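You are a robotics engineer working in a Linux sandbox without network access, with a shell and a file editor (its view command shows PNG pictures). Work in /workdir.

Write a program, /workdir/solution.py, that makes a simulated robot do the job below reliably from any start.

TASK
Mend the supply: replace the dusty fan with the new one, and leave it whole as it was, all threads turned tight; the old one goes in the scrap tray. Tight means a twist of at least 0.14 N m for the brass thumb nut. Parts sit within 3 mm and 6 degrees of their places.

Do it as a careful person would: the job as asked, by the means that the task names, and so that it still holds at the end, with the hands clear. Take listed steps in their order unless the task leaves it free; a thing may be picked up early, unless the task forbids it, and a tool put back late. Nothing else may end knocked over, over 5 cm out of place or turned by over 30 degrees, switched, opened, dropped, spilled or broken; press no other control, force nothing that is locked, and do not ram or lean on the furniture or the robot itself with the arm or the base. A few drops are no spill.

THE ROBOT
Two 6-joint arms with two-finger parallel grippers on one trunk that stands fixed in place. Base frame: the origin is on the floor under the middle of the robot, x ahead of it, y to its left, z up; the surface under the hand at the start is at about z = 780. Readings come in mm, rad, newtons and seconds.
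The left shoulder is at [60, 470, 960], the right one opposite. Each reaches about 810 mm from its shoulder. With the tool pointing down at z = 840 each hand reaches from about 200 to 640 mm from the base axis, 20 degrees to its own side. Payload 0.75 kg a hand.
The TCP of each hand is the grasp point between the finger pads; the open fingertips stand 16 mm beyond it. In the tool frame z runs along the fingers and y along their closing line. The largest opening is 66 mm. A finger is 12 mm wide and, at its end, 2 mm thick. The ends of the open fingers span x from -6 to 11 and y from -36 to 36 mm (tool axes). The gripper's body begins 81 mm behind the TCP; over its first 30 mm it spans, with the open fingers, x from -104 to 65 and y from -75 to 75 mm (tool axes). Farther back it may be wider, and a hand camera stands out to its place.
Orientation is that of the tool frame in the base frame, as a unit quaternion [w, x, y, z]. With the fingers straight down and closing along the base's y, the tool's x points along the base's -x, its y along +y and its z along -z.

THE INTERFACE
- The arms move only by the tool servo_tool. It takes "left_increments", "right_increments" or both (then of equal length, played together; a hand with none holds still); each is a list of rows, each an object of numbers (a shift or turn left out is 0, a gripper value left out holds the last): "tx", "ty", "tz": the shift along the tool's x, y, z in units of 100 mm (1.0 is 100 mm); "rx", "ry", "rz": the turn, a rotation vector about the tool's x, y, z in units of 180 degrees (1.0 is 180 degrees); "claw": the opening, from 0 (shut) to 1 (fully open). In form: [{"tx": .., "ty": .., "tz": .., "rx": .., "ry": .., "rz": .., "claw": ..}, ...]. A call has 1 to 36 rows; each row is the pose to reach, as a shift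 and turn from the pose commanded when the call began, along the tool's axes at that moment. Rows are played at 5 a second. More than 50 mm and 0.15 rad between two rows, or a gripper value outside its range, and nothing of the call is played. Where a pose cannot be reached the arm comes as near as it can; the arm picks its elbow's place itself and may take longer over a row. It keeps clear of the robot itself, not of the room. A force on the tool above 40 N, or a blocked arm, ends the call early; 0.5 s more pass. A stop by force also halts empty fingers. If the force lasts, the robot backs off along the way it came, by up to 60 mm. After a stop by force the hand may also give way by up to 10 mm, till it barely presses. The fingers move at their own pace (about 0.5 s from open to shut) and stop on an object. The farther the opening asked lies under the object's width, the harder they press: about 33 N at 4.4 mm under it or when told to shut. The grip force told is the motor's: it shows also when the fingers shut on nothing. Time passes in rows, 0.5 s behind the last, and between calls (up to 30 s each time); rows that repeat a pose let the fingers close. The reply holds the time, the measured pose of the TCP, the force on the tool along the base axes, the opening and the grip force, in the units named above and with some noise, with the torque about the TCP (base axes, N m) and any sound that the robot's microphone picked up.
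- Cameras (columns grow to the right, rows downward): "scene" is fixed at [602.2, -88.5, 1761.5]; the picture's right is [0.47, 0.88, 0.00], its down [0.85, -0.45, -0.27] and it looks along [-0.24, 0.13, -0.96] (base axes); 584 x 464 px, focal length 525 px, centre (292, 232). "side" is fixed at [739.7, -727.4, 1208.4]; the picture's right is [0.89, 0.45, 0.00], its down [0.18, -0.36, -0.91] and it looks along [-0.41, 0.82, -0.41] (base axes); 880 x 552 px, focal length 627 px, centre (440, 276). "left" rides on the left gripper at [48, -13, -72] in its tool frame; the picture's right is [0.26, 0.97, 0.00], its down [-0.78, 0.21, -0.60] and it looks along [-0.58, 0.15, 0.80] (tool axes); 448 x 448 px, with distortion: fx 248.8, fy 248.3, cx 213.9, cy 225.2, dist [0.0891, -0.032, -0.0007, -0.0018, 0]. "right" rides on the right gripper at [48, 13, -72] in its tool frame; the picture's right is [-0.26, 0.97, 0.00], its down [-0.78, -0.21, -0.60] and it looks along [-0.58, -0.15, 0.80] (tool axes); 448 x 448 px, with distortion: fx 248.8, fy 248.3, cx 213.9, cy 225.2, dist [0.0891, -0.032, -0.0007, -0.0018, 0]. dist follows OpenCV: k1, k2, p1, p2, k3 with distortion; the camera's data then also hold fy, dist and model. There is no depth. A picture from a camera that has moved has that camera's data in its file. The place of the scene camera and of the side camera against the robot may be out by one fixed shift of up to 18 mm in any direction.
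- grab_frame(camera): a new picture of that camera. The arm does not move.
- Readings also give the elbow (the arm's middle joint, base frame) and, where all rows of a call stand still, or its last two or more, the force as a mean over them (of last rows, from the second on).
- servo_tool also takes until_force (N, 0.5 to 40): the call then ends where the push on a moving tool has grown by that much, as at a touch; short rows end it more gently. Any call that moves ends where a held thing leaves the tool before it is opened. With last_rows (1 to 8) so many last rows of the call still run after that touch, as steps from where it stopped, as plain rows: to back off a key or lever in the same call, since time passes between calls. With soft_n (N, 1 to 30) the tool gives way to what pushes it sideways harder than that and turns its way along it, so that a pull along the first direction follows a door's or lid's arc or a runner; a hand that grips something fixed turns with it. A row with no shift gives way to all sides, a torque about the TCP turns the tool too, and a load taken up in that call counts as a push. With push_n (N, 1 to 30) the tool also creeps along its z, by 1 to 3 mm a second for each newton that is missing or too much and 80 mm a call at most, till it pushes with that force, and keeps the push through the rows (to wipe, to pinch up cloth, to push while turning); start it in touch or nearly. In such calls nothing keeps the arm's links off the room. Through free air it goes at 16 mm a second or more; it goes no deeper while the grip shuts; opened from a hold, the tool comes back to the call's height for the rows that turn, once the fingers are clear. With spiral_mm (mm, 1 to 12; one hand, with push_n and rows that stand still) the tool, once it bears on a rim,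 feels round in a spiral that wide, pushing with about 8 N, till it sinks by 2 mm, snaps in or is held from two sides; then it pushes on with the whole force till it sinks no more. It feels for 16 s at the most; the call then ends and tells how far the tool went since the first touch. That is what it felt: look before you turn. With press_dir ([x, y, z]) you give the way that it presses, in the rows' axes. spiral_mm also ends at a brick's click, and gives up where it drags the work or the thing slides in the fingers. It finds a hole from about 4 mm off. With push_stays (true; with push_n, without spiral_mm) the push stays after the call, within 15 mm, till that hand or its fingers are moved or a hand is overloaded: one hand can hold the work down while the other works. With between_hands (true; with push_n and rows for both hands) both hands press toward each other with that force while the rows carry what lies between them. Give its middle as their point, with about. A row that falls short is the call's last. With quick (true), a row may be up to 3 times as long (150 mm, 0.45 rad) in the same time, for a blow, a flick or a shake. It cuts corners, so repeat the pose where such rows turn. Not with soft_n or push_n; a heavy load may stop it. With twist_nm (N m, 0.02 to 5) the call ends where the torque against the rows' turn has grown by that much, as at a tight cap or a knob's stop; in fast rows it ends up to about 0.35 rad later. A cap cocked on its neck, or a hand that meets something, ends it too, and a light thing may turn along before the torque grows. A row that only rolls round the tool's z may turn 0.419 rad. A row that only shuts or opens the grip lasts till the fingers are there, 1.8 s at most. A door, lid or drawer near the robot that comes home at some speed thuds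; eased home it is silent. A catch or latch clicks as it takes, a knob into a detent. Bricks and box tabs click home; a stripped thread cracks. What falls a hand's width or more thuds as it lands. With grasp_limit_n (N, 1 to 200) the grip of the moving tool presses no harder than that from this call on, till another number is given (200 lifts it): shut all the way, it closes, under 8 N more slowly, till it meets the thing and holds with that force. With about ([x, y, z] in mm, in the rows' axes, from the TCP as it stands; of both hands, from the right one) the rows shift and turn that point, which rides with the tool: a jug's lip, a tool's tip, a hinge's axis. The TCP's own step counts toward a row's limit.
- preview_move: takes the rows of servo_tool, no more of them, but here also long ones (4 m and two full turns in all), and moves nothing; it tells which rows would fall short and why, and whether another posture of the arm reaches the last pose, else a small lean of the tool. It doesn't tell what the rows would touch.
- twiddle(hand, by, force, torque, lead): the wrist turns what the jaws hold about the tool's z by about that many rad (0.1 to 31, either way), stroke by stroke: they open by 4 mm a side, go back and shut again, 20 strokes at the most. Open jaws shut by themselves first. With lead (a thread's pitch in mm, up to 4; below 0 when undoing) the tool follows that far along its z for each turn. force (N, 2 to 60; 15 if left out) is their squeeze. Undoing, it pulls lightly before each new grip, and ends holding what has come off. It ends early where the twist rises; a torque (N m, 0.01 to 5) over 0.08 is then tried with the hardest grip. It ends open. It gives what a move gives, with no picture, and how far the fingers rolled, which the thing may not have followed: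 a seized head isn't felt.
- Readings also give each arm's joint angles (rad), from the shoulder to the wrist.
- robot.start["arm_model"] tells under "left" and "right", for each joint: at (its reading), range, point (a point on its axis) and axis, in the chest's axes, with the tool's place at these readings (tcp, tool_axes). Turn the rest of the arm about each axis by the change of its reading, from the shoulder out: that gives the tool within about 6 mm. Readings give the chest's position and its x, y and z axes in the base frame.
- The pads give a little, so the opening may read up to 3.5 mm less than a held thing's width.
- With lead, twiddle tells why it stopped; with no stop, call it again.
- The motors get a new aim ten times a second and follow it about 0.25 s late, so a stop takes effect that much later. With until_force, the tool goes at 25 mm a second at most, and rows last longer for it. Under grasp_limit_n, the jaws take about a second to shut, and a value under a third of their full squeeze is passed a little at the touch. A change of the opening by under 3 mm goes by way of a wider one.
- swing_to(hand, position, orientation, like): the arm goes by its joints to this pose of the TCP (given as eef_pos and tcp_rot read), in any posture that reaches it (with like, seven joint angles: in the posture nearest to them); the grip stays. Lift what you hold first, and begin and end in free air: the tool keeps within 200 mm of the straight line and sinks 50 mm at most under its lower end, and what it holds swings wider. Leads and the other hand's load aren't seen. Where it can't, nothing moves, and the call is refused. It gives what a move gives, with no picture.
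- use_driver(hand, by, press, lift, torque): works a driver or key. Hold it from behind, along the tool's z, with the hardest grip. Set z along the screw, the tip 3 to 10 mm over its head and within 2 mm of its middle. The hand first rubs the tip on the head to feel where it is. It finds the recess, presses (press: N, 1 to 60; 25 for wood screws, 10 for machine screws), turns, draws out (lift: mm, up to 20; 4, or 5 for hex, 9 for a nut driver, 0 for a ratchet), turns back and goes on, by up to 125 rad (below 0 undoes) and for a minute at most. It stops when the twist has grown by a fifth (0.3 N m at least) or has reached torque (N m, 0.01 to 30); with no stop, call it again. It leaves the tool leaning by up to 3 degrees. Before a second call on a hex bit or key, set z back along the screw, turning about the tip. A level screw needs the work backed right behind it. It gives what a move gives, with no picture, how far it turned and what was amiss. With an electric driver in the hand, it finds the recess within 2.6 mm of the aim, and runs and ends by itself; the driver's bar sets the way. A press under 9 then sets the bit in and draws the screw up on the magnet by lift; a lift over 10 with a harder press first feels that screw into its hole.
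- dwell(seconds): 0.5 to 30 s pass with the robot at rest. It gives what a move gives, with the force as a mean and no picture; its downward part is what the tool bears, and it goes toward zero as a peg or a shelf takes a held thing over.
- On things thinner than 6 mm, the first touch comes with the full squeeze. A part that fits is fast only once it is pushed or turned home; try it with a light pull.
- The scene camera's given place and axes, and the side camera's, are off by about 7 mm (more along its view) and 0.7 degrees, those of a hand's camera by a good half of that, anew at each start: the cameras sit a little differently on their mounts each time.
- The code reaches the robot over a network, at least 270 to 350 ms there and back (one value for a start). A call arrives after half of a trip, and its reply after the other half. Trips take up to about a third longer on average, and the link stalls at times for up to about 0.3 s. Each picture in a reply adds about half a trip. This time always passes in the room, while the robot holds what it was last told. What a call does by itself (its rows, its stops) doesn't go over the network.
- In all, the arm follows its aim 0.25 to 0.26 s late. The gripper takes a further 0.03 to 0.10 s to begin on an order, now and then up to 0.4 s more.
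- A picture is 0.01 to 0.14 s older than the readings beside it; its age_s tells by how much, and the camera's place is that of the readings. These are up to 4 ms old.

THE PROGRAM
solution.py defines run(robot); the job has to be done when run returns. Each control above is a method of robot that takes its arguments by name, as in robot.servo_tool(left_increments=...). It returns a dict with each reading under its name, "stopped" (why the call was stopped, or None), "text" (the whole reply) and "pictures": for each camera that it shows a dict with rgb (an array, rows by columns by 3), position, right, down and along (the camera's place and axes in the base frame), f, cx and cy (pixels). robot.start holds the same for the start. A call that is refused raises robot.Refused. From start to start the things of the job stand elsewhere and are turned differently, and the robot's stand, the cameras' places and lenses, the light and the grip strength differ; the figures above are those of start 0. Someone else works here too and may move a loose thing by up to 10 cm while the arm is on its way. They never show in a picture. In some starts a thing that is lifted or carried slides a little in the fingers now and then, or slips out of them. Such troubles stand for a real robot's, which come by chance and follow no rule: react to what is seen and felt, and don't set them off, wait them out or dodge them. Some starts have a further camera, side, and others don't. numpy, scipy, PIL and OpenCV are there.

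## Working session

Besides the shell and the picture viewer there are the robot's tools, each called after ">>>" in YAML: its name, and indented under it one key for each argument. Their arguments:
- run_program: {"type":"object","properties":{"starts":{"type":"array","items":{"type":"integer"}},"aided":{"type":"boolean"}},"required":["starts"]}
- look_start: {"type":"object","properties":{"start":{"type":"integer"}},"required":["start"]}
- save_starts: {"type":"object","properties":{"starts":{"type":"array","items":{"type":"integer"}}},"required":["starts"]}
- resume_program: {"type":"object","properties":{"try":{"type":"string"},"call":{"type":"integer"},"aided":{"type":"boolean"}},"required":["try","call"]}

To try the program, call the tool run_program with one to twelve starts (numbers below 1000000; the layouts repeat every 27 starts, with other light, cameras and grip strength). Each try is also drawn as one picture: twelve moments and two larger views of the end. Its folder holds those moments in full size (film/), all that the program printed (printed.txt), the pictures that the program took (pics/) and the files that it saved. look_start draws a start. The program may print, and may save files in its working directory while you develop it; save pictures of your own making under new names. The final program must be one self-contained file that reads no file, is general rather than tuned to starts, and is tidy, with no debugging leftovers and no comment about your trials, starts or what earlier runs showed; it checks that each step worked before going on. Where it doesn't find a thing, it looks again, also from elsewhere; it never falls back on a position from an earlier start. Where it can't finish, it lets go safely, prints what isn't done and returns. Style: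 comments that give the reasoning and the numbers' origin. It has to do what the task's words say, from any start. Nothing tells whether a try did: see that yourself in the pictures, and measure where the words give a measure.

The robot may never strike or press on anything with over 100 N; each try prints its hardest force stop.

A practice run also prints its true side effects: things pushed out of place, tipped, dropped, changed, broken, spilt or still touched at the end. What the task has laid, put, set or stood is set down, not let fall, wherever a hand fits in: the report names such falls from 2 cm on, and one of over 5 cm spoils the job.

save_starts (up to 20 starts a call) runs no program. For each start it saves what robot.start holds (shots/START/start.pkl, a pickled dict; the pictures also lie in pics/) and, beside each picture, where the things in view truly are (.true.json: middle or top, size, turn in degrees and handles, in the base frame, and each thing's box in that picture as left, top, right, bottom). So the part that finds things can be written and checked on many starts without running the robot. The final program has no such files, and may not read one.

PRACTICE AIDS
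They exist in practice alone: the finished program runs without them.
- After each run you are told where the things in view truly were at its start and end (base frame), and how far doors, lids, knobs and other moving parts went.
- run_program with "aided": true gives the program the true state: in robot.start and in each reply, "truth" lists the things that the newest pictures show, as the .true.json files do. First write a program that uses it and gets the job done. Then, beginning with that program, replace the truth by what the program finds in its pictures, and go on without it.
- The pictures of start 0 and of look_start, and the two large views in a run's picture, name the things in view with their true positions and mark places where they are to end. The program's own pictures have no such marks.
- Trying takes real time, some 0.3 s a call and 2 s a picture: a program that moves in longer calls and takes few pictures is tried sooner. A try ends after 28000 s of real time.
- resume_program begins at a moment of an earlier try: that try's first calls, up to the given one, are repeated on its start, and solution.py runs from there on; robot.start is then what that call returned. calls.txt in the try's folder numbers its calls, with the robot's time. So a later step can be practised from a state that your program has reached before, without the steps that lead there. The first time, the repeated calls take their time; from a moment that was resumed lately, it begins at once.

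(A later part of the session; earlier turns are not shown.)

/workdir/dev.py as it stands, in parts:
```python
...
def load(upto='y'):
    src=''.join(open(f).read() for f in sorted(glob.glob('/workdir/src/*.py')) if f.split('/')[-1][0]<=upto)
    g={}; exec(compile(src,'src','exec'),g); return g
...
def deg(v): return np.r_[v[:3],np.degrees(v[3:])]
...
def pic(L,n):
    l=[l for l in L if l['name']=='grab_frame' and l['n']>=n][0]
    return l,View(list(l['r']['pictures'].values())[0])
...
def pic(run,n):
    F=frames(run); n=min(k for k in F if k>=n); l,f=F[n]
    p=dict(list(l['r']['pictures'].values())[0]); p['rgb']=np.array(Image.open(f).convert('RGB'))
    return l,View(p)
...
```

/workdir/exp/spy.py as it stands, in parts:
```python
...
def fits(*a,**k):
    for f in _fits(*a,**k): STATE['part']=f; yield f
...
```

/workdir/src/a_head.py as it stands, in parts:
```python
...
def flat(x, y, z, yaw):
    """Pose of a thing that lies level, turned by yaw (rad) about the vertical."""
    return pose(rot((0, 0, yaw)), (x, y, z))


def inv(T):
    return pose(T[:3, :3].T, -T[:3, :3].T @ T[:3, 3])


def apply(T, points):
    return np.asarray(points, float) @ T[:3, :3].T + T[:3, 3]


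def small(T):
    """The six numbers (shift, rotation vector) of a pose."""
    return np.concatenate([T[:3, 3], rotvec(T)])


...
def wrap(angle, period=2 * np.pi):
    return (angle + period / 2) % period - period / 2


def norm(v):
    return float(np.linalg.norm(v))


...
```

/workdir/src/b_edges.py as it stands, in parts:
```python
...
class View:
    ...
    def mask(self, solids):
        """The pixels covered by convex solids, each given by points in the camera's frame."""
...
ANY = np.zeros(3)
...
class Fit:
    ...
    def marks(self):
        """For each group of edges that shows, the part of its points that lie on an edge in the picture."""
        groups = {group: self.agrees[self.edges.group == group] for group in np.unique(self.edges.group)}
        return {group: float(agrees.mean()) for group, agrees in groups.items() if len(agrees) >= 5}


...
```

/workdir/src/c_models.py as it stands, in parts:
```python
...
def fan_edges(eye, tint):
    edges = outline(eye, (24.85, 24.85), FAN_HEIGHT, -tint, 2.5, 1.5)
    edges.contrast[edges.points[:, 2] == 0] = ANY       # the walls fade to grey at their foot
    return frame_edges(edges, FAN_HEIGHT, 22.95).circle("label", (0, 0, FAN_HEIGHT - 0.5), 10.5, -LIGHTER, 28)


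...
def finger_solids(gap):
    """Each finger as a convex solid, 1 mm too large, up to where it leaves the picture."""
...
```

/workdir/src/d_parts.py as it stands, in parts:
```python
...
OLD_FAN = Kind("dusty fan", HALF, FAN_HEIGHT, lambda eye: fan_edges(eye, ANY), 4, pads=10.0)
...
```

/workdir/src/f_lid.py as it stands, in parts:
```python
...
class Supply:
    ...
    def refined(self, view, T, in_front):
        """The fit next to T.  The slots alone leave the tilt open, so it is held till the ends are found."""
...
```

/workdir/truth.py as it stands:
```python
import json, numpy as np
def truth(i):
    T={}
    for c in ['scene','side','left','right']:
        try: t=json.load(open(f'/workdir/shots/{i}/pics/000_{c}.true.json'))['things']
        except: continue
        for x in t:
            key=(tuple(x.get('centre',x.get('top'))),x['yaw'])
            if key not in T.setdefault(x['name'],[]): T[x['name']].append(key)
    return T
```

```bash
cd /workdir && cat src/j_job.py
```

```text
# ---------------------------------------------------------------------------------------------
# The job
# ---------------------------------------------------------------------------------------------

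STROKE = 2.8            # a stroke rolls the wrist from minus to plus this, of its 3.05 rad
PITCH = 0.7             # of the M4 studs
STROKE_RISE = PITCH * STROKE / np.pi
NUT_GRIP = 20.0         # the TCP over a nut's underside
LIGHT_GRIP = 17.0
TIGHT = 0.22


class Job(Hands):
    def __init__(self, robot):
        super().__init__(robot)
        self.worker = None      # the arm that works at the supply
        self.tight = set()

    # --- getting ready

    def survey(self):
        for arm in self.arms:
            arm.calibrate(View(self.robot.start["pictures"][arm.side]))
            self.rise(arm)
            arm.swing(arm.chain.inverse(self.rest_pose(arm), arm.chain.facing(self.rest_pose(arm))))
        view = self.scene()
        places = [finder(view) for finder in (supply_in_scene, tray_in_scene, new_fan_in_scene)]
        if any(place is None for place in places):
            raise Trouble("the supply, the tray and the new fan are not all to be seen")
        self.bench = Bench(*places, bare_table(view))
        self.supply = self.bench.supply
        self.worker = max(self.arms, key=lambda arm: min(self.slack_at(arm, stud) for stud in (0, 1)))
        self.visit_supply(self.worker, FULL_GAP)
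        self.bench.offset[:2] = (self.supply.place - places[0])[:2, 3]
        for part in self.bench.loose():
            part.place = shift(*self.bench.offset) @ part.place
        self.supply.home = self.supply.place

    def slack_at(self, arm, stud):
        return arm.chain.slack(arm.as_read(self.supply.at(STUDS[stud], 58)))

    def studs(self):
        """The stud that is farther from the worker, and the nearer one."""
        return sorted((0, 1), key=lambda stud: self.slack_at(self.worker, stud))

    def slide(self, goal):
        """Slides the supply to a place.  The jaws take the fan and the guard across the supply's width,
        so that it can neither tip over its long side nor swivel."""
        arm = self.worker
        self.visit_supply(arm, FULL_GAP)

        def cost(G):
            ends = [place @ shift(*SEAT) @ G for place in (self.supply.place, goal)]
            short = LEAST_SLACK + 4 - min(arm.chain.slack(arm.as_read(T)) for T in ends)
            return 2 * max(short, 0) + tilt_of(G @ DOWN) + 100 * (max(abs(roll_at(arm, T)) for T in ends) > STROKE)
        grasps = [shift(0, 0, FAN_HEIGHT - 4) @ grasp(GUARD, yaw, lean) for yaw in (0, np.pi) for lean in (0, 6, -6)]
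        G = min(grasps, key=cost)
        self.travel(arm, backed_off(self.seat(0) @ G, 55))
        self.see_supply(arm, 20)
        self.close_in(arm, GUARD, lambda: self.seat(0) @ G, lambda: self.see_supply(arm))
        arm.set_gap(0)
        # Aiming 2 mm high keeps the arm's weight off the supply.
        arm.move(shift(0, 0, 2) @ goal @ inv(self.supply.place) @ arm.tool, step=3, free=False)
        arm.tap(4)
        self.supply.place = goal
        arm.let_go(FULL_GAP)
        arm.raise_by(40, step=8)
        self.see_supply(arm, 20)

    def draw_near(self):
        """Brings the supply so near that the hand can stand upright over both nuts."""
        for _ in range(3):
            far = self.studs()[0]
            short = LEAST_SLACK + 6 - self.slack_at(self.worker, far)
            if short > 0:
                way = (self.worker.chain.shoulder - apply(self.supply.place, STUDS[far])) * [1, 1, 0]
                self.slide(shift(*unit(way) * (short + 8)) @ self.supply.place)

    def out_of_place(self):
        """The supply may end 50 mm and 30 degrees from where it stood; this keeps a third in hand."""
        d = difference(self.supply.place, self.supply.home)
        return norm(d[:2]) > 35 or np.degrees(abs(d[5])) > 20

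    def push_back(self):
        """Slides the supply back to within 12 mm of where it stood, which is easier to reach."""
        way = (self.supply.place - self.supply.home)[:3, 3]
        self.slide(shift(*unit(way) * min(norm(way), 12)) @ self.supply.home)
        if self.out_of_place():
            raise Trouble("the supply does not go back to its place")

    # --- nuts

    def over_stud(self, stud, z):
        """The tool upright over a stud, turned as it is now."""
        return self.worker.in_line(self.supply.at(STUDS[stud], z)) @ DOWN

    def grip_height(self, stud):
        return min(self.supply.nuts[stud], NUT_FREE) + NUT_GRIP

    def centre_on_nut(self, stud):
        arm = self.worker
        self.align(arm, lambda: self.see_supply(arm), lambda: self.over_stud(stud, self.grip_height(stud)), 1.3, 2.0)

    def round_nut(self, stud, roll):
        """Brings the open jaws down round a nut on its stud, with the wrist at this roll."""
        arm = self.worker
        self.travel(arm, self.over_stud(stud, 90))
        arm.roll_to(roll, arm.resting, NUT.opening)
        self.see_supply(arm, 20)
        arm.move(self.over_stud(stud, self.grip_height(stud) + 24), step=10)
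        self.see_supply(arm)
        arm.move(self.over_stud(stud, self.grip_height(stud) + 2), step=7)
        self.centre_on_nut(stud)

    def new_grip(self, stud, roll):
        """Opens the jaws round a nut and turns them back for the next stroke."""
        arm = self.worker
        if (inv(self.supply.place) @ arm.tool)[2, 3] - TIP < NUT_SEATED + 2.5:      # the tips would sweep the guard
            arm.let_go(NUT.opening)
            arm.tap(-4)
        arm.roll_to(roll, arm.resting, NUT.opening)
        self.centre_on_nut(stud)

    def nut_height(self, stud):
        """How high a nut stands over the lid by a new picture; None if it is not on this stud."""
        arm = self.worker
        view = self.see_supply(arm)
        guess = self.supply.place @ shift(*STUDS[stud][:2], min(self.supply.nuts.get(stud, NUT_FREE), NUT_FREE))
        T = self.fit_part(arm, view, Part(NUT), guess, 4)
        seen = None if T is None else (inv(self.supply.place) @ arm.camera @ T)[:3, 3] - STUDS[stud]
        return seen[2] if T is not None and norm(seen[:2]) < 2.5 else None

    def take_off_nut(self, stud):
        arm, nuts = self.worker, self.supply.nuts
        self.draw_near()
        self.round_nut(stud, STROKE)
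        for _ in range(12):
            # Only breaking the nut loose and lifting it need the hard grip.
            seated, free = nuts[stud] == NUT_SEATED, nuts[stud] + STROKE_RISE > NUT_FREE + 0.2
            arm.roll_to(-STROKE, arm.resting, 0 if seated or free else LIGHT_GRIP)
            nuts[stud] += STROKE_RISE
            if free and self.nut_comes_off(stud):
                return self.lay_aside(arm, arm)
            self.new_grip(stud, STROKE)
        raise Trouble("a nut does not come off")

    def comes_away(self):
        """Tries the held nut with a light pull.  If the supply comes along, it is set down again."""
        arm = self.worker
        start, height = arm.read, self.held_on_lid()[2, 3]
        arm.raise_by(9, step=2.5, free=False)
        if self.held_on_lid()[2, 3] > height + 3.5:
            return True
        arm.tap(arm.read[2, 3] - start[2, 3])
        return False

    def nut_comes_off(self, stud):
        arm = self.worker
        nut = next(nut for nut in self.bench.nuts if nut.place is None)
        self.see_supply(arm)
        arm.grip(nut, self.supply.place @ shift(*STUDS[stud][:2], NUT_FREE))
        height = self.supply.nuts.pop(stud)
        if self.comes_away():
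            return True
        self.supply.nuts[stud] = height
        arm.let_go(NUT.opening)
        return False

    def nut_has_caught(self, stud):
        """A held nut's height shows to 1.5 mm, and one that rests on the stud's tip is 4 mm higher."""
        x, y, z = self.held_on_lid()[:3, 3] - STUDS[stud]
        return (z < NUT_FREE + 1.3 and np.hypot(x, y) < 2.5) or not self.comes_away()

    def start_nut(self, stud):
        """Sets the held nut on a stud and gives it its first stroke."""
        arm = self.worker
        for _ in range(3):
            self.travel(arm, self.over_stud(stud, 90))
            arm.roll_to(-STROKE, arm.resting, None)
            self.thread_on(STUDS[stud], lambda z: arm.in_line(self.supply.at(STUDS[stud], z)))
            arm.roll_to(STROKE, arm.bearing(0.002), None)
            if self.nut_has_caught(stud):
                return
        raise Trouble("a nut does not catch on its thread")

    def put_on_nut(self, stud):
        """Starts a nut on its stud and runs it down till it is a stroke or less from the guard."""
        arm, nuts = self.worker, self.supply.nuts
        self.draw_near()
        nut = min((nut for nut in self.bench.nuts if nut.place is not None),
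                  key=lambda nut: norm(nut.place[:3, 3] - self.supply.place[:3, 3]))
        self.make_ready(nut, STUDS[stud], 0, QUARTERS)
        self.visit_supply(arm)
        self.start_nut(stud)
        arm.held, nuts[stud] = None, NUT_FREE - STROKE_RISE
        self.new_grip(stud, -STROKE)
        if self.nut_height(stud) is None:
            del nuts[stud]
            return self.recover(arm, nut, self.supply.at(STUDS[stud], NUT_FREE))
        while nuts[stud] > NUT_SEATED + STROKE_RISE + 0.1:
            # With this lead the shoulder creeps down about as fast as the nut does.
            arm.roll_to(STROKE, arm.bearing(-0.011), LIGHT_GRIP)
            nuts[stud] -= STROKE_RISE
            self.new_grip(stud, -STROKE)

    def tighten(self, stud):
        """Turns a nut till it meets the guard, backs off, and comes up to the torque slowly.

        That the twist rises at the same place twice shows that it is the nut's, not the wrist's."""
        arm = self.worker
        self.draw_near()
        self.round_nut(stud, -STROKE)
        for _ in range(10):
            if arm.twist(STROKE - arm.roll, 0.17, 0.12):
                self.new_grip(stud, 0.0)
                arm.roll_to(-0.9, arm.resting, 0)
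                if arm.twist(1.75, 0.05, TIGHT) and arm.roll > -0.25:
                    break
            self.new_grip(stud, -STROKE)
        else:
            raise Trouble("a nut does not get tight")
        arm.let_go(NUT.opening)
        height = self.nut_height(stud)
        if height is not None and height > NUT_SEATED + 2.2:
            self.supply.nuts[stud] = min(height, NUT_FREE) - 1
            self.take_off_nut(stud)
            raise Trouble("a nut binds before it meets the guard")
        self.supply.nuts[stud] = NUT_SEATED
        self.tight.add(stud)

    # --- fans and guard

    def held_on_lid(self):
        """Looks, and gives the held part's pose in the lid's frame."""
        arm = self.worker
        if not any(self.see_held(arm, self.see_supply(arm)) for _ in range(2)):
            raise Trouble(f"the {arm.held.kind.name} has shifted in the jaws")
        return inv(self.supply.place) @ arm.tool @ arm.hold

    def seat(self, z):
        return self.supply.place @ shift(SEAT[0], SEAT[1], z)

    def along_studs(self, end):
        """Moves the held part to a height over the lid, with a look every 15 mm or less, so that
        the studs stay in line with its holes.  Gives the height that it has then."""
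        arm = self.worker
        height = (arm.tool @ arm.hold - self.seat(0))[2, 3]
        for z in np.linspace(height, end, int(abs(end - height) / 15) + 2)[1:]:
            arm.move(self.seat(z) @ inv(arm.hold), step=3, free=False)
            height = self.held_on_lid()[2, 3]
        return height

    def lower_on(self):
        """Lowers the held part down the studs till it is borne; gives how far it stays over its seat."""
        floor = self.supply.height
        self.worker.touch_down(self.along_studs(floor + 4) - floor + 3)
        return self.held_on_lid()[2, 3] - floor

    def leave_on(self):
        self.supply.parts.append(self.worker.held.kind)
        self.worker.let_go(FULL_GAP)
        self.worker.raise_by(28, step=8)

    def lift_off(self):
        """Lifts the held part clear of the studs.  If the supply comes along, it is put back."""
        name = self.worker.held.kind.name
        if self.along_studs(STUD_HEIGHT + 8) < STUD_HEIGHT + 1:
            self.lower_on()
            self.leave_on()
            raise Trouble(f"the {name} sticks on the studs")

    def take_off(self, part):
        """Lifts the topmost part off the studs."""
        arm, floor = self.worker, self.supply.height - part.kind.height
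        self.visit_supply(arm, FULL_GAP)
        G = min((grasp(part.kind, yaw) for yaw in ACROSS), key=lambda G: abs(roll_at(arm, self.seat(floor) @ G)))
        self.close_in(arm, part.kind, lambda: self.seat(floor) @ G, lambda: self.see_supply(arm))
        arm.grip(part, self.seat(floor))
        self.supply.parts.pop()
        view = arm.picture()
        self.see_held(arm, view)
        if part.kind is OLD_FAN and self.label is None:
            self.label = label_print(view, arm.mount @ arm.hold)
        self.lift_off()

    def take_off_guard(self):
        self.take_off(self.bench.guard)
        self.lay_aside(self.worker, self.worker, ACROSS)

    def scrap_old_fan(self):
        """Into the tray, by way of the table and with the other hand if need be."""
        bench, fan = self.bench, self.bench.old_fan
        arm = self.worker
        if OLD_FAN in self.supply.parts:
            self.take_off(fan)
        for _ in range(5):
            taker = max(self.arms, key=lambda a: a.chain.slack(bench.tray.place @ DOWN))
            if fan.place is not None:
                def plan():
                    takes = list(bench.takes(fan, fan.place, self.arms, 40))
                    return bench.into_tray(takes) or bench.onto_table(fan, fan.place, takes, taker)
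                arm = self.fetch(fan, plan).arm
            if self.drop_in_tray(arm):
                return
            self.lay_aside(arm, taker)
        raise Trouble("the old fan cannot be brought to the tray")

    def drop_in_tray(self, arm):
        """Lays the held fan in the tray; gives False if this grasp does not reach there."""
        for look in (True, True, False):
            route = self.bench.into_tray([Route(arm, inv(arm.hold), None, 0)])
            if route is None:
                return False
            if look:
                self.find(arm, self.bench.tray, shift(0, 0, 95) @ route.goal @ route.grasp)
        self.set_down(arm, route.goal, 59)
        return True

    def make_ready(self, part, point, most_lean, quarters):
        """Gets a part into the worker's hand, upright; out of its reach, by way of the table."""
        bench, direct = self.bench, []

        def plan():
            direct[:] = [bench.onto_supply(part, bench.takes(part, part.place, [self.worker], most_lean, quarters), point)]
            return direct[0] or bench.onto_table(part, part.place, bench.takes(part, part.place, self.arms, 40),
                                                 self.worker, quarters)
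        for _ in range(5):
            arm = self.fetch(part, plan).arm
            if direct[0]:
                return
            self.lay_aside(arm, self.worker, quarters)
        raise Trouble(f"the {part.kind.name} cannot be brought to the supply")

    def thread_on(self, point, place):
        """Gets the studs' tips into the held part; place(z) is its pose in line with them."""
        arm = self.worker
        holes = np.zeros((1, 3)) if arm.held.kind.round else STUDS - SEAT
        self.travel(arm, place(STUD_HEIGHT + 22) @ inv(arm.hold))
        self.held_on_lid()
        arm.move(place(STUD_HEIGHT + 6) @ inv(arm.hold), step=7)
        for offset in [(0, 0, 0)] * 2 + [(np.cos(a), np.sin(a), 0) for a in np.arange(6) * 2.1 * np.pi / 3]:
            def goal():
                # The shoulder, which does the lowering, also draws the tool in a little.
                slope = arm.chain.forward(arm.joints)[1][:3, 1]
                over = max((arm.tool @ arm.hold - place(STUD_HEIGHT))[2, 3], 0)
                return shift(*(offset + over * slope / slope[2] * [1, 1, 0])) @ place(STUD_HEIGHT + 3)
            self.align(arm, self.held_on_lid, goal, 0.55, 1.6, 1.0, tries=14)
            for _ in range(2):
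                arm.tap(max((arm.tool @ arm.hold - place(NUT_FREE))[2, 3], 4.5))
                miss = apply(self.held_on_lid(), holes) - holes - point
                if miss[:, 2].max() < STUD_HEIGHT - 2:
                    break
            if miss[:, 2].max() < STUD_HEIGHT - 1.3 and np.linalg.norm(miss[:, :2], axis=1).max() < 1.8:
                return
            arm.tap(miss[:, 2].min() - STUD_HEIGHT - 4)
        raise Trouble(f"the {arm.held.kind.name} does not go on the studs")

    def mount(self, part):
        arm, floor = self.worker, self.supply.height
        self.make_ready(part, SEAT, 8, ACROSS)
        self.travel(arm, self.seat(75) @ inv(arm.hold))
        self.see_held(arm, self.see_supply(arm, 45))
        self.thread_on(SEAT, self.seat)
        if self.lower_on() > 3:
            self.lift_off()
            raise Trouble(f"the {part.kind.name} jams on the studs")
        self.leave_on()
        if not self.sits(part, floor, self.see_supply(arm)) and not self.sits(part, floor, self.visit_supply(arm)):
            self.take_off(part)
            raise Trouble(f"the {part.kind.name} does not sit in its place")

    def sits(self, part, floor, view):
        """Does the worker's picture show the part on the studs, at this height?"""
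        T = self.fit_part(self.worker, view, part, self.seat(floor), 8)
        miss = None if T is None else small(inv(self.seat(floor)) @ self.worker.camera @ T)
        return T is not None and norm(miss[:2]) < 2 and abs(miss[2]) < 3 and np.degrees(norm(miss[3:])) < 5

    # --- the order of the steps, and what to do when one fails

    def to_do(self):
        """What is left to do, in its order: for each step its name, its method and what that takes."""
        if self.supply is None or self.supply.home is None:
            return [("find the supply and mend it", self.survey)]
        bench, parts, nuts = self.bench, self.supply.parts, self.supply.nuts
        far, near = self.studs()
        old = OLD_FAN in parts
        steps = [(old and far in nuts, "take off the far nut", self.take_off_nut, far),
                 (old and near in nuts, "take off the near nut", self.take_off_nut, near),
                 (old and GUARD in parts, "take off the guard", self.take_off_guard),
                 (not bench.in_tray(bench.old_fan), "scrap the old fan", self.scrap_old_fan),
                 (NEW_FAN not in parts, "mount the new fan", self.mount, bench.new_fan),
                 (old or GUARD not in parts, "mount the guard", self.mount, bench.guard),
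                 (old or near not in nuts, "put on the near nut", self.put_on_nut, near),
                 (old or far not in nuts, "put on the far nut", self.put_on_nut, far),
                 (far not in self.tight, "tighten the far nut", self.tighten, far),
                 (near not in self.tight, "tighten the near nut", self.tighten, near),
                 (self.out_of_place(), "put the supply back in its place", self.push_back)]
        return [step[1:] for step in steps if step[0]]

    def clear_hands(self):
        """After a failed step: both hands end empty and up, and every part's place is known."""
        for arm in self.arms:
            try:
                if arm.held:
                    self.put_away(arm)
            except Slipped:
                part, last = arm.held, arm.tool @ arm.hold
                arm.let_go(FULL_GAP)
                self.recover(arm, part, last)
            if arm.gap < NUT.opening - 3:
                arm.let_go(NUT.opening)
            self.rise(arm)

    def put_away(self, arm):
        """Lays the held part on the table; a nut that is on a stud stays there."""
        arm.set_gap(0)
        seen = (inv(self.supply.place) @ arm.tool @ arm.hold)[:3, 3]
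        for stud, point in enumerate(STUDS):
            if arm.held.kind.round and norm(seen - point - (0, 0, NUT_FREE)) < 4 and self.nut_has_caught(stud):
                self.supply.nuts[stud] = NUT_FREE
                return arm.let_go(NUT.opening)
        arm.raise_by(max(TRAVEL - arm.tool[2, 3], 0), step=5, free=False)
        self.lay_aside(arm, self.worker)

    def recover(self, arm, part, last):
        """Finds where a part has come to lie that was lost at this pose."""
        if norm((last - self.seat(0))[:2, 3]) < 45:
            view = self.visit_supply(self.worker, FULL_GAP)
            if not part.kind.round and self.sits(part, self.supply.height, view):
                return self.supply.parts.append(part.kind)
            for stud in {0, 1} - set(self.supply.nuts) if part.kind.round else ():
                if self.nut_height(stud) is not None:
                    self.supply.nuts[stud] = NUT_FREE
                    return
        part.place = flat(*last[:2, 3], TABLE_Z, yaw_of(last))
        self.find(arm, part, flat(*last[:2, 3], TRAVEL + 10, yaw_of(arm.in_line(last))) @ DOWN)

    def mend(self):
        failures, failed = collections.Counter(), False
        while self.to_do() and max(failures.values(), default=0) < 5:
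            name = "clear the hands"
            try:
                if failed:
                    self.clear_hands()
                    if self.supply:
                        self.visit_supply(self.worker, FULL_GAP)
                    failed = False
                if self.to_do():
                    name, step, *arguments = self.to_do()[0]
                    step(*arguments)
            except Trouble as trouble:
                print(f"Trouble at '{name}': {trouble}.")
                failures[name] += 1
                failed = True
        for finish in [self.clear_hands] * 2 + [lambda arm=arm: self.park(arm) for arm in self.arms]:
            try:
                finish()
            except Trouble as trouble:
                print(f"Trouble at the end: {trouble}.")
        left = [step[0] for step in self.to_do()]
        print("Not done: " + ", ".join(left) + "." if left else "The supply is mended.")
```

```bash
cd /workdir && cat t68.py && cat dev.py && cat exp/spy.py exp/full.py && cat t20.py && cat ed.py
```

```text
# old fan: group marks in all logged views, with variants of the model
from dev import *
import re
out=[]
def guess(l,v,name):
    t=[t for t in l['r']['truth'] if t['name']==name]
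    return t and flat(*t[0]['centre'][:2],t[0]['centre'][2]-10,np.radians(t[0]['yaw']))
for d in sorted(glob.glob('runs/01[34]_start*')):
    run=d.split('/')[1]; F=frames(run); mount=None
    ns=[int(l.split()[0]) for l in open(d+'/trace.txt') if 'part dusty' in l or 'see_part the dusty' in l]
    for n in ns:
        l,v=pic(run,n); fits=[f for f in l.get('fits',[]) if f['kind']=='dusty fan']
        if fits: mount,gap=fits[0]['mount'],fits[0]['gap']; T=fits[0]['T']
        elif run[-2:]=='73':
            G=guess(l,v,'dusty fan'); T=inv(v.given)@G
            T=max(OLD_FAN.fits(v,T,v.mask([apply(mount,s) for s in finger_solids(66)]),30,(30,30,6,2,2,10),15),key=lambda f:f.score).T
        else: continue
        out.append((run,n,T,mount,gap))
pickle.dump(out,open('oldfan.pkl','wb')); print(len(out))
import glob,pickle,cv2,numpy as np,mont
from truth import truth
np.set_printoptions(precision=2,suppress=True,linewidth=200)
def load(upto='y'):
    src=''.join(open(f).read() for f in sorted(glob.glob('/workdir/src/*.py')) if f.split('/')[-1][0]<=upto)
    g={}; exec(compile(src,'src','exec'),g); return g
globals().update({k:v for k,v in load().items() if not k.startswith('__')})
def start(i): return pickle.load(open(f'/workdir/shots/{i}/start.pkl','rb'))
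def draw(view,fits,s=2,gamma=0.8,box=None):
    im=cv2.resize((255*view.rgb[:,:,::-1]**gamma).astype('u1'),None,fx=s,fy=s,interpolation=cv2.INTER_CUBIC)
    for f in fits:
        if f is None: continue
        for p,ok in zip(view.project(apply(f.T,f.edges.points)),f.agrees):
            cv2.circle(im,tuple((((p+.5)*s-.5)*16).round().astype(int)),14,(0,255,0) if ok else (0,0,255),-1,cv2.LINE_AA,4)
    if box: im=im[box[1]*s:box[3]*s,box[0]*s:box[2]*s]
    return im
def deg(v): return np.r_[v[:3],np.degrees(v[3:])]
def rectify(view,T,x0,x1,y0,y1,s=8,z=0,gamma=1):
    X,Y=np.meshgrid(np.arange(x0,x1,1/s),np.arange(y1,y0,-1/s))
    q=view.project(apply(T,np.stack([X,Y,0*X+z],-1))).astype('f4')
    im=cv2.remap((255*view.rgb[:,:,::-1]**gamma).astype('u1'),q,None,cv2.INTER_CUBIC)
    st=5 if s>=10 else 10
    for x in range(-200,201,st):
        cv2.line(im,(int((x-x0)*s),0),(int((x-x0)*s),10),(0,255,0)); cv2.putText(im,str(x),(int((x-x0)*s),22),0,.4,(0,255,0))
        cv2.line(im,(0,int((y1-x)*s)),(10,int((y1-x)*s)),(0,255,0)); cv2.putText(im,str(x),(12,int((y1-x)*s)),0,.4,(0,255,0))
    return im
def log(run): return pickle.load(open(f'/workdir/runs/{run}/log.pkl','rb'))
def pic(L,n):
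    l=[l for l in L if l['name']=='grab_frame' and l['n']>=n][0]
    return l,View(list(l['r']['pictures'].values())[0])
def show(run,ns,box=None,s=1,cols=3,gamma=0.8):
    L=log(run) if isinstance(run,str) else run; ims=[]
    for n in ns:
        l,v=pic(L,n); im=draw(v,[],s=s,gamma=gamma,box=box).copy(); cv2.putText(im,str(l['n']),(3,14),0,.5,(0,255,0)); ims.append(im)
    mont.mont(ims,'/workdir/v/m.png',cols,1)

import json,os,functools
from PIL import Image
@functools.lru_cache(64)
def frames(run):
    """call number -> (log entry, png path)"""
    L=log(run); G=[l for l in L if l['name']=='grab_frame']
    files=sorted(f for f in glob.glob(f'/workdir/runs/{run}/pics/*.png') if not os.path.basename(f).startswith('000_'))
    assert len(files)==len(G),(len(files),len(G))
    return {l['n']:(l,f) for l,f in zip(G,files)}
def pic(run,n):
    F=frames(run); n=min(k for k in F if k>=n); l,f=F[n]
    p=dict(list(l['r']['pictures'].values())[0]); p['rgb']=np.array(Image.open(f).convert('RGB'))
    return l,View(p)
def show(items,box=None,s=1,cols=3,gamma=0.8):
    ims=[]
    for run,n in items:
        l,v=pic(run,n); im=draw(v,[],s=s,gamma=gamma,box=box).copy(); cv2.putText(im,f"{run[-7:]} {l['n']}",(3,14),0,.5,(0,255,0)); ims.append(im)
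    mont.mont(ims,'/workdir/v/m.png',cols,1)
KINDS={k.name:k for k in (NUT,GUARD,OLD_FAN,NEW_FAN,TRAY)}
def refit(l,v):
    """the logged fits of a picture, as Fit objects for drawing"""
    out=[]
    for f in l.get('fits',[]):
        fingers=[apply(f['mount'],s) for s in finger_solids(f['gap'])]
        if f['kind']=='lid':
            S=Supply(np.eye(4)); S.parts=[KINDS[p] for p in f['parts']]; S.nuts=f['nuts']
            front=fingers+([apply(f['mount']@f['hold'],KINDS[f['held']].solid(1.5))] if f['held'] else [])
            e=S.edges_in(v,f['T'],front)[0]
        else:
            k=KINDS[f['kind'].replace('held ','')]; e=k.edges_from(inv(f['T'])[:3,3]).visible(v,f['T'],v.mask(fingers))
        t,nrm,found=match_edges(v,e,f['T'],1.5)
        out.append(Fit(f['T'],e,found&(np.abs(np.sum((v.project(apply(f['T'],e.points))-t)*nrm,1))<0.8),None))
    return out
def showfits(items,box=None,s=2,cols=2,gamma=0.7):
    ims=[]
    for run,n in items:
        l,v=pic(run,n); im=draw(v,refit(l,v),s=s,gamma=gamma,box=box).copy(); cv2.putText(im,f"{run[-7:]} {l['n']}",(3,14),0,.5,(0,255,0)); ims.append(im)
    mont.mont(ims,'/workdir/v/m.png',cols,1)
def share(fit,*groups):
    c=np.isin(fit.edges.group,groups) if groups else np.ones(len(fit.agrees),bool)
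    return float(fit.agrees[c].mean()) if c.sum()>=4 else 0.0
Fit.share=share

import pickle,traceback,time,sys
np.set_printoptions(precision=2,suppress=True,linewidth=200)
def deg(v): return np.r_[v[:3],np.degrees(v[3:])]
LOG=[]; DEPTH=[0]; STATE={}
class Spy:
    def __init__(s,robot): s._r=robot; s.start=robot.start; s.Refused=robot.Refused; s.n=0; s.t=0; s.seen={}; STATE['robot']=s
    def __getattr__(s,name):
        def f(**kw):
            r=getattr(s._r,name)(**kw); s.n+=1; s.t=r.get('time_s',s.t)
            q=dict(r); q['pictures']={c:{k:v for k,v in p.items() if k!='rgb'} for c,p in (r.get('pictures') or {}).items()}
            LOG.append(dict(n=s.n,name=name,kw=kw,r=q))
            e=extra(r)
            if name!='grab_frame' and (e or r.get('stopped')): say('!!',name,e)
            return r
        return f
TRACE=open('trace.txt','w')
def say(*a): r=STATE['robot']; print(f'{r.n:4d} {r.t:6.1f}','  '*DEPTH[0],*a,file=TRACE,flush=True)
def extra(r): return [l for l in r['text'].split('\n') if l and not any(l.startswith(k) for k in ('time_s','left_','right_','chest','left joints','right joints'))]
def tr(*names):
    for l in LOG[::-1]:
        if l['name']=='grab_frame': return [(t['name'][-5:],t.get('centre'),t['yaw'],t.get('tilt')) for t in l['r'].get('truth',[]) if any(n in t['name'] for n in names) and 'centre' in t]
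def name_of(x):
    if isinstance(x,Arm): return x.side[0].upper()
    if isinstance(x,Part): return x.kind.name
    if isinstance(x,np.ndarray) and x.shape==(4,4): return str(x[:3,3].round(1))
    if isinstance(x,(int,float,np.floating)): return f'{x:.1f}'
    return ''
def trace(cls,name,after=None,enter=True):
    raw=cls.__dict__[name]; static=isinstance(raw,staticmethod); f=raw.__func__ if static else raw
    def g(*a,**k):
        if enter: say(name,*[name_of(x) for x in a]); DEPTH[0]+=1
        try: out=f(*a,**k)
        except Trouble as e: say('xx',name,e); raise
        finally: DEPTH[0]-=enter
        if after: after(out,*a)
        return out
    setattr(cls,name,staticmethod(g) if static else g)
def keep(**k):
    for l in LOG[::-1]:
        if l['name']=='grab_frame': l.setdefault('fits',[]).append(k); return
def saw_supply(out,job,arm,*a):
    P=inv(job.supply.place)@arm.tool; f=STATE['lid']
    keep(kind='lid',T=f.T,mount=arm.mount,gap=arm.gap,parts=[p.name for p in job.supply.parts],nuts=set(job.supply.nuts),hold=arm.hold if arm.held else None,held=arm.held.kind.name if arm.held else None,score=f.score)
    say(f'lid {f.score:.2f} tcp',P[:3,3].round(1),f'tilt {tilt_of(P@DOWN):.1f} at',job.supply.place[:2,3].round(0),f'{np.degrees(yaw_of(job.supply.place)):.0f}','err',deg(np.r_[0,0,arm.sag,arm.tilt])[2:5].round(1))
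def saw_part(out,job,arm,part,*a):
    f=STATE['part']; keep(kind=part.kind.name,T=f.T,mount=arm.mount,gap=arm.gap,score=f.score)
    say(f'part {part.kind.name} {f.score:.2f} at',part.place[:3,3].round(1),f'{np.degrees(yaw_of(part.place)):.0f} tcp',(inv(part.place)@arm.tool)[:3,3].round(1),'err',deg(np.r_[0,0,arm.sag,arm.tilt])[2:5].round(1),tr(part.kind.name))
def saw_held(out,arm,view):
    f=STATE['part']; keep(kind='held '+arm.held.kind.name,T=f.T,mount=arm.mount,gap=arm.gap,score=f.score)
    say(f'held {f.score:.2f}',len(STATE['all']),arm.hold[:3,3].round(1),'axis',np.degrees(arm.hold[:2,2]).round(1),'gap',arm.gap)
_fits=Kind.fits
def fits(*a,**k):
    for f in _fits(*a,**k): STATE['part']=f; yield f
Kind.fits=fits
_refined=Kind.refined
def refined(*a,**k):
    f=_refined(*a,**k); STATE.setdefault('all',[]).append(f); return f
Kind.refined=refined
_held=Hands.see_held
def held(arm,view):
    STATE['all']=[]; out=_held(arm,view); A=STATE['all']
    STATE['part']=next((f for f in A if np.allclose(f.T,arm.mount@arm.hold)),max(A,key=lambda f:f.score)); return out
Hands.see_held=staticmethod(held)
_round=Hands.right_way_round
def rwr(self,view,T):
    say('label',np.array([likeness(label_print(view,T@flat(0,0,0,y)),self.label) for y in QUARTERS])); return _round(self,view,T)
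Hands.right_way_round=rwr
trace(Supply,'fit',lambda out,*a:STATE.update(lid=out),False)
trace(Hands,'see_supply',saw_supply,False); trace(Hands,'see_part',saw_part,False); trace(Hands,'see_held',saw_held,False)
trace(Hands,'align',lambda out,*a:say('aligned'),False)
trace(Job,'nut_height',lambda out,*a:say('nut height',None if out is None else round(out,2),a[0].supply.nuts,f"{STATE['part'].score:.2f}",tr('nut','supply')),False)
trace(Job,'sits',lambda out,job,part,floor,view:say('sits',out,f"{STATE['part'].score:.2f}",deg(small(inv(job.seat(floor))@job.worker.camera@STATE['part'].T))),False)
trace(Arm,'twist',lambda out,arm,*a:say('twist',a,out,f'roll {arm.roll:.2f} gap {arm.gap} M',arm.reading('ft_torque')),False)
trace(Arm,'tap',lambda out,arm,down:say(f'tap {down:.1f} -> {out:.1f}'),False)
trace(Arm,'correct',lambda out,arm,d,*a:say('correct',deg(d/.85).round(1)),False)
trace(Arm,'move',lambda out,arm,goal,*a:say('move',arm.side[0],goal[:3,3].round(0),'miss',deg(difference(arm.tool,goal)).round(1),f'slack {arm.chain.slack(arm.read):.0f} lead',(arm.lead[:,1]*1000).round().astype(int)),False)
trace(Arm,'roll_to',lambda out,arm,*a:say(f'rolled {arm.roll:.2f} gap {arm.gap} M',arm.reading('ft_torque')),False)
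trace(Arm,'grip',lambda out,arm,*a:say('gripped',arm.gap,arm.reading('grip_force'),arm.hold[:3,3].round(1)),False)
trace(Job,'held_on_lid',lambda P,*a:say('on lid',P[:3,3].round(2),'rot',np.degrees(rotvec(flat(0,0,0,0)@P)).round(1) if not a[0].worker.held.kind.round else np.degrees(P[:2,2]).round(1),tr(a[0].worker.held.kind.name)),False)
for n in ('fetch','find','set_down','lay_aside','visit_supply','close_in'): trace(Hands,n)
for n in Job.__dict__:
    if n in ('survey','draw_near','round_nut','take_off_nut','nut_comes_off','put_on_nut','screw_down','take_off','scrap_old_fan','drop_in_tray','make_ready','thread_on','mount','tighten','clear_hands','recover','put_away','slide','push_back','start_nut','comes_away','lift_off','lower_on'): trace(Job,n)
def spied(main):
    def run(robot):
        try: main(Spy(robot))
        except Exception: traceback.print_exc(file=sys.stdout); traceback.print_exc(file=TRACE)
        finally:
            pickle.dump(LOG,open('log.pkl','wb')); say('END')
    return run
run=spied(lambda robot: Job(robot).mend())
from dev import *
import time
ims=[]
for i in range(40):
    v=View(start(i)['pictures']['scene']); T=truth(i); t0=time.time(); out=[]
    for f,n,per in ((supply_in_scene,'power supply',360),(new_fan_in_scene,'new fan',90),(tray_in_scene,'scrap tray',180)):
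        P=f(v); t=T.get(n,[((0,0,0),0)])[0]
        out.append(None if P is None else np.r_[P[:2,3]-t[0][:2],wrap(np.degrees(yaw_of(P))-t[1],per)].round().astype(int).tolist())
    B=bare_table(v); print(i,out,round(time.time()-t0,1))
    im=(255*table_map(v,0)[0][:,:,::-1]).astype('u1'); im[B==0]//=3; im[B>45,1]=220
    ims.append(np.ascontiguousarray(im.transpose(1,0,2)[::-1,::-1][:,40:-40]))
mont.mont(ims[:30],'v/m.png',5,1)
def sub(path,old,new,count=1):
    path='/workdir/src/'+path+'.py' if '.' not in path else path
    s=open(path).read(); assert s.count(old)>=1,(path,old); open(path,'w').write(s.replace(old,new) if count==0 else s.replace(old,new,count))
def between(path,a,b,new):
    path='/workdir/src/'+path+'.py' if '.' not in path else path
    s=open(path).read(); i=s.index(a); j=s.index(b,i+1) if b else len(s); open(path,'w').write(s[:i]+new+s[j:])
```

```bash
cd /workdir && cat > t69.py <<'E'
# old fan: marks of the right fit and of the best wrong fits, for variants of the model
from dev import *
import sys
from multiprocessing import Pool
C=pickle.load(open('oldfan.pkl','rb'))
def rim_too(eye):
    e=fan_edges(eye,ANY)
    return e
def job(c):
    run,n,T,mount,gap=c
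    l,v=pic(run,n); hid=v.mask([apply(mount,s) for s in finger_solids(gap)])
    f=OLD_FAN.refined(v,T,hid,(30,30,6,2,2,10),T)
    wrong=[]
    for g in OLD_FAN.fits(v,T@flat(12,-9,0,0.2),hid,45,(30,30,6,2,2,10),45):
        d=small(inv(f.T)@g.T)
        if norm(d[:3])>3 or abs(wrap(d[5],np.pi/2))>0.06: wrong.append((g.marks(),g.count,deg(d)))
    return run,n,f.marks(),f.count,wrong
if __name__=='__main__':
    R=Pool(8).map(job,C); pickle.dump(R,open('oldfan2.pkl','wb'))
    sc=lambda m:(np.mean(list(m.values()))+min(m.values()))/2 if m else 0
    R.sort(key=lambda r:sc(r[2]))
    for r in R[:25]: print(r[0],r[1],round(sc(r[2]),2),{k:round(x,2) for k,x in r[2].items()},r[3])
    W=[(np.mean(list(m.values())),sc(m),r[0],r[1],m,c,d) for r in R for m,c,d in r[4] if m and c>=20]
    W.sort(key=lambda w:-w[0])
    for w in W[:15]: print(round(w[0],2),round(w[1],2),w[2],w[3],{k:round(x,2) for k,x in w[4].items()},w[5],w[6].round(1))
E
nproc; time python3 t69.py | sed 's/np.str_//g'
```

```text
2
014_start73 199 0.66 {('holes'): 0.97, ('label'): 1.0, ('outline'): 0.5} 159
014_start73 193 0.68 {('holes'): 1.0, ('label'): 1.0, ('outline'): 0.51} 163
014_start73 205 0.69 {('holes'): 0.99, ('label'): 1.0, ('outline'): 0.54} 164
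014_start73 219 0.71 {('holes'): 0.99, ('label'): 1.0, ('outline'): 0.56} 161
014_start73 225 0.71 {('holes'): 1.0, ('label'): 1.0, ('outline'): 0.57} 167
014_start73 231 0.72 {('holes'): 1.0, ('label'): 1.0, ('outline'): 0.58} 168
014_start73 245 0.73 {('holes'): 1.0, ('label'): 1.0, ('outline'): 0.59} 163
014_start73 187 0.74 {('holes'): 0.99, ('label'): 1.0, ('outline'): 0.61} 169
014_start73 237 0.74 {('holes'): 1.0, ('label'): 1.0, ('outline'): 0.61} 170
014_start73 217 0.75 {('holes'): 1.0, ('label'): 1.0, ('outline'): 0.62} 171
014_start73 243 0.75 {('holes'): 1.0, ('label'): 0.96, ('outline'): 0.63} 171
014_start73 211 0.75 {('holes'): 0.98, ('label'): 1.0, ('outline'): 0.63} 170
014_start73 247 0.76 {('holes'): 1.0, ('label'): 0.96, ('outline'): 0.64} 160
014_start73 241 0.77 {('holes'): 1.0, ('label'): 1.0, ('outline'): 0.66} 174
013_start66 174 0.78 {('holes'): 1.0, ('label'): 0.93, ('outline'): 0.68} 174
014_start73 191 0.79 {('holes'): 0.99, ('label'): 1.0, ('outline'): 0.68} 175
013_start63 160 0.79 {('holes'): 1.0, ('label'): 1.0, ('outline'): 0.68} 176
014_start73 215 0.82 {('holes'): 1.0, ('label'): 1.0, ('outline'): 0.72} 179
014_start79 183 0.82 {('holes'): 1.0, ('label'): 1.0, ('outline'): 0.72} 179
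014_start74 185 0.82 {('holes'): 1.0, ('label'): 1.0, ('outline'): 0.73} 173
014_start84 214 0.82 {('holes'): 1.0, ('label'): 1.0, ('outline'): 0.74} 180
014_start74 179 0.83 {('holes'): 1.0, ('label'): 1.0, ('outline'): 0.74} 173
014_start79 180 0.83 {('holes'): 1.0, ('label'): 1.0, ('outline'): 0.75} 181
014_start80 193 0.83 {('holes'): 1.0, ('label'): 1.0, ('outline'): 0.75} 181
014_start80 210 0.83 {('holes'): 1.0, ('label'): 1.0, ('outline'): 0.75} 181
0.98 0.97 013_start63 163 {('holes'): 1.0, ('label'): 0.96, ('outline'): 0.97} 197 [ 2.1 -0.2  2.3 -0.7 -5.4  0.1]
0.98 0.97 013_start63 163 {('holes'): 1.0, ('label'): 0.96, ('outline'): 0.97} 197 [ 2.1 -0.2  2.3 -0.7 -5.4  0.1]
0.98 0.97 013_start63 163 {('holes'): 1.0, ('label'): 0.96, ('outline'): 0.97} 197 [ 2.1 -0.2  2.2 -0.7 -5.4  0.1]
0.89 0.78 013_start70 152 {('holes'): 0.99, ('label'): 1.0, ('outline'): 0.67} 174 [-0.1 -2.6 -2.5 -5.8  0.2  0. ]
0.84 0.79 013_start62 196 {('holes'): 0.75, ('label'): 0.93, ('outline'): 0.83} 161 [ 0.4  2.9 -3.2  5.8 -1.2 -0.5]
0.8 0.72 014_start84 249 {('holes'): 0.78, ('label'): 0.96, ('outline'): 0.64} 151 [-0.2 -2.4 -2.8 -3.7  0.8 -0.4]
0.78 0.67 013_start66 169 {('holes'): 0.78, ('label'): 1.0, ('outline'): 0.55} 145 [-2.   0.3 -2.6  0.6  3.  -0.4]
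0.78 0.69 014_start76 175 {('holes'): 0.79, ('label'): 0.93, ('outline'): 0.61} 148 [-2.6 -0.  -2.   0.6  1.4 -0.5]
0.77 0.66 013_start71 186 {('holes'): 0.75, ('label'): 1.0, ('outline'): 0.55} 142 [ 0.3  3.  -3.4  4.2 -1.  -0.5]
0.76 0.71 014_start77 209 {('holes'): 0.67, ('label'): 0.93, ('outline'): 0.67} 141 [-0.9  3.3 -3.7  2.3 -0.6 -0.7]
0.75 0.7 014_start76 164 {('holes'): 0.74, ('label'): 0.86, ('outline'): 0.66} 145 [ 0.1  3.1 -3.5  5.  -1.  -0.6]
0.75 0.68 014_start84 226 {('holes'): 0.71, ('label'): 0.93, ('outline'): 0.61} 140 [-0.9 -2.5 -2.5 -3.  -0.7  1.3]
0.74 0.71 013_start66 202 {('holes'): 0.73, ('label'): 0.82, ('outline'): 0.68} 145 [-0.3 -3.4 -3.7 -6.7  1.1 -0.7]
0.74 0.7 013_start65 164 {('holes'): 0.68, ('label'): 0.89, ('outline'): 0.66} 140 [ 0.3  4.  -4.7  5.4 -1.2 -0.5]
0.73 0.69 014_start80 241 {('holes'): 0.66, ('label'): 0.89, ('outline'): 0.64} 137 [ 0.1  3.2 -3.8  4.  -0.7 -0.4]
real	0m39.235s
user	1m15.368s
sys	0m1.616s
```

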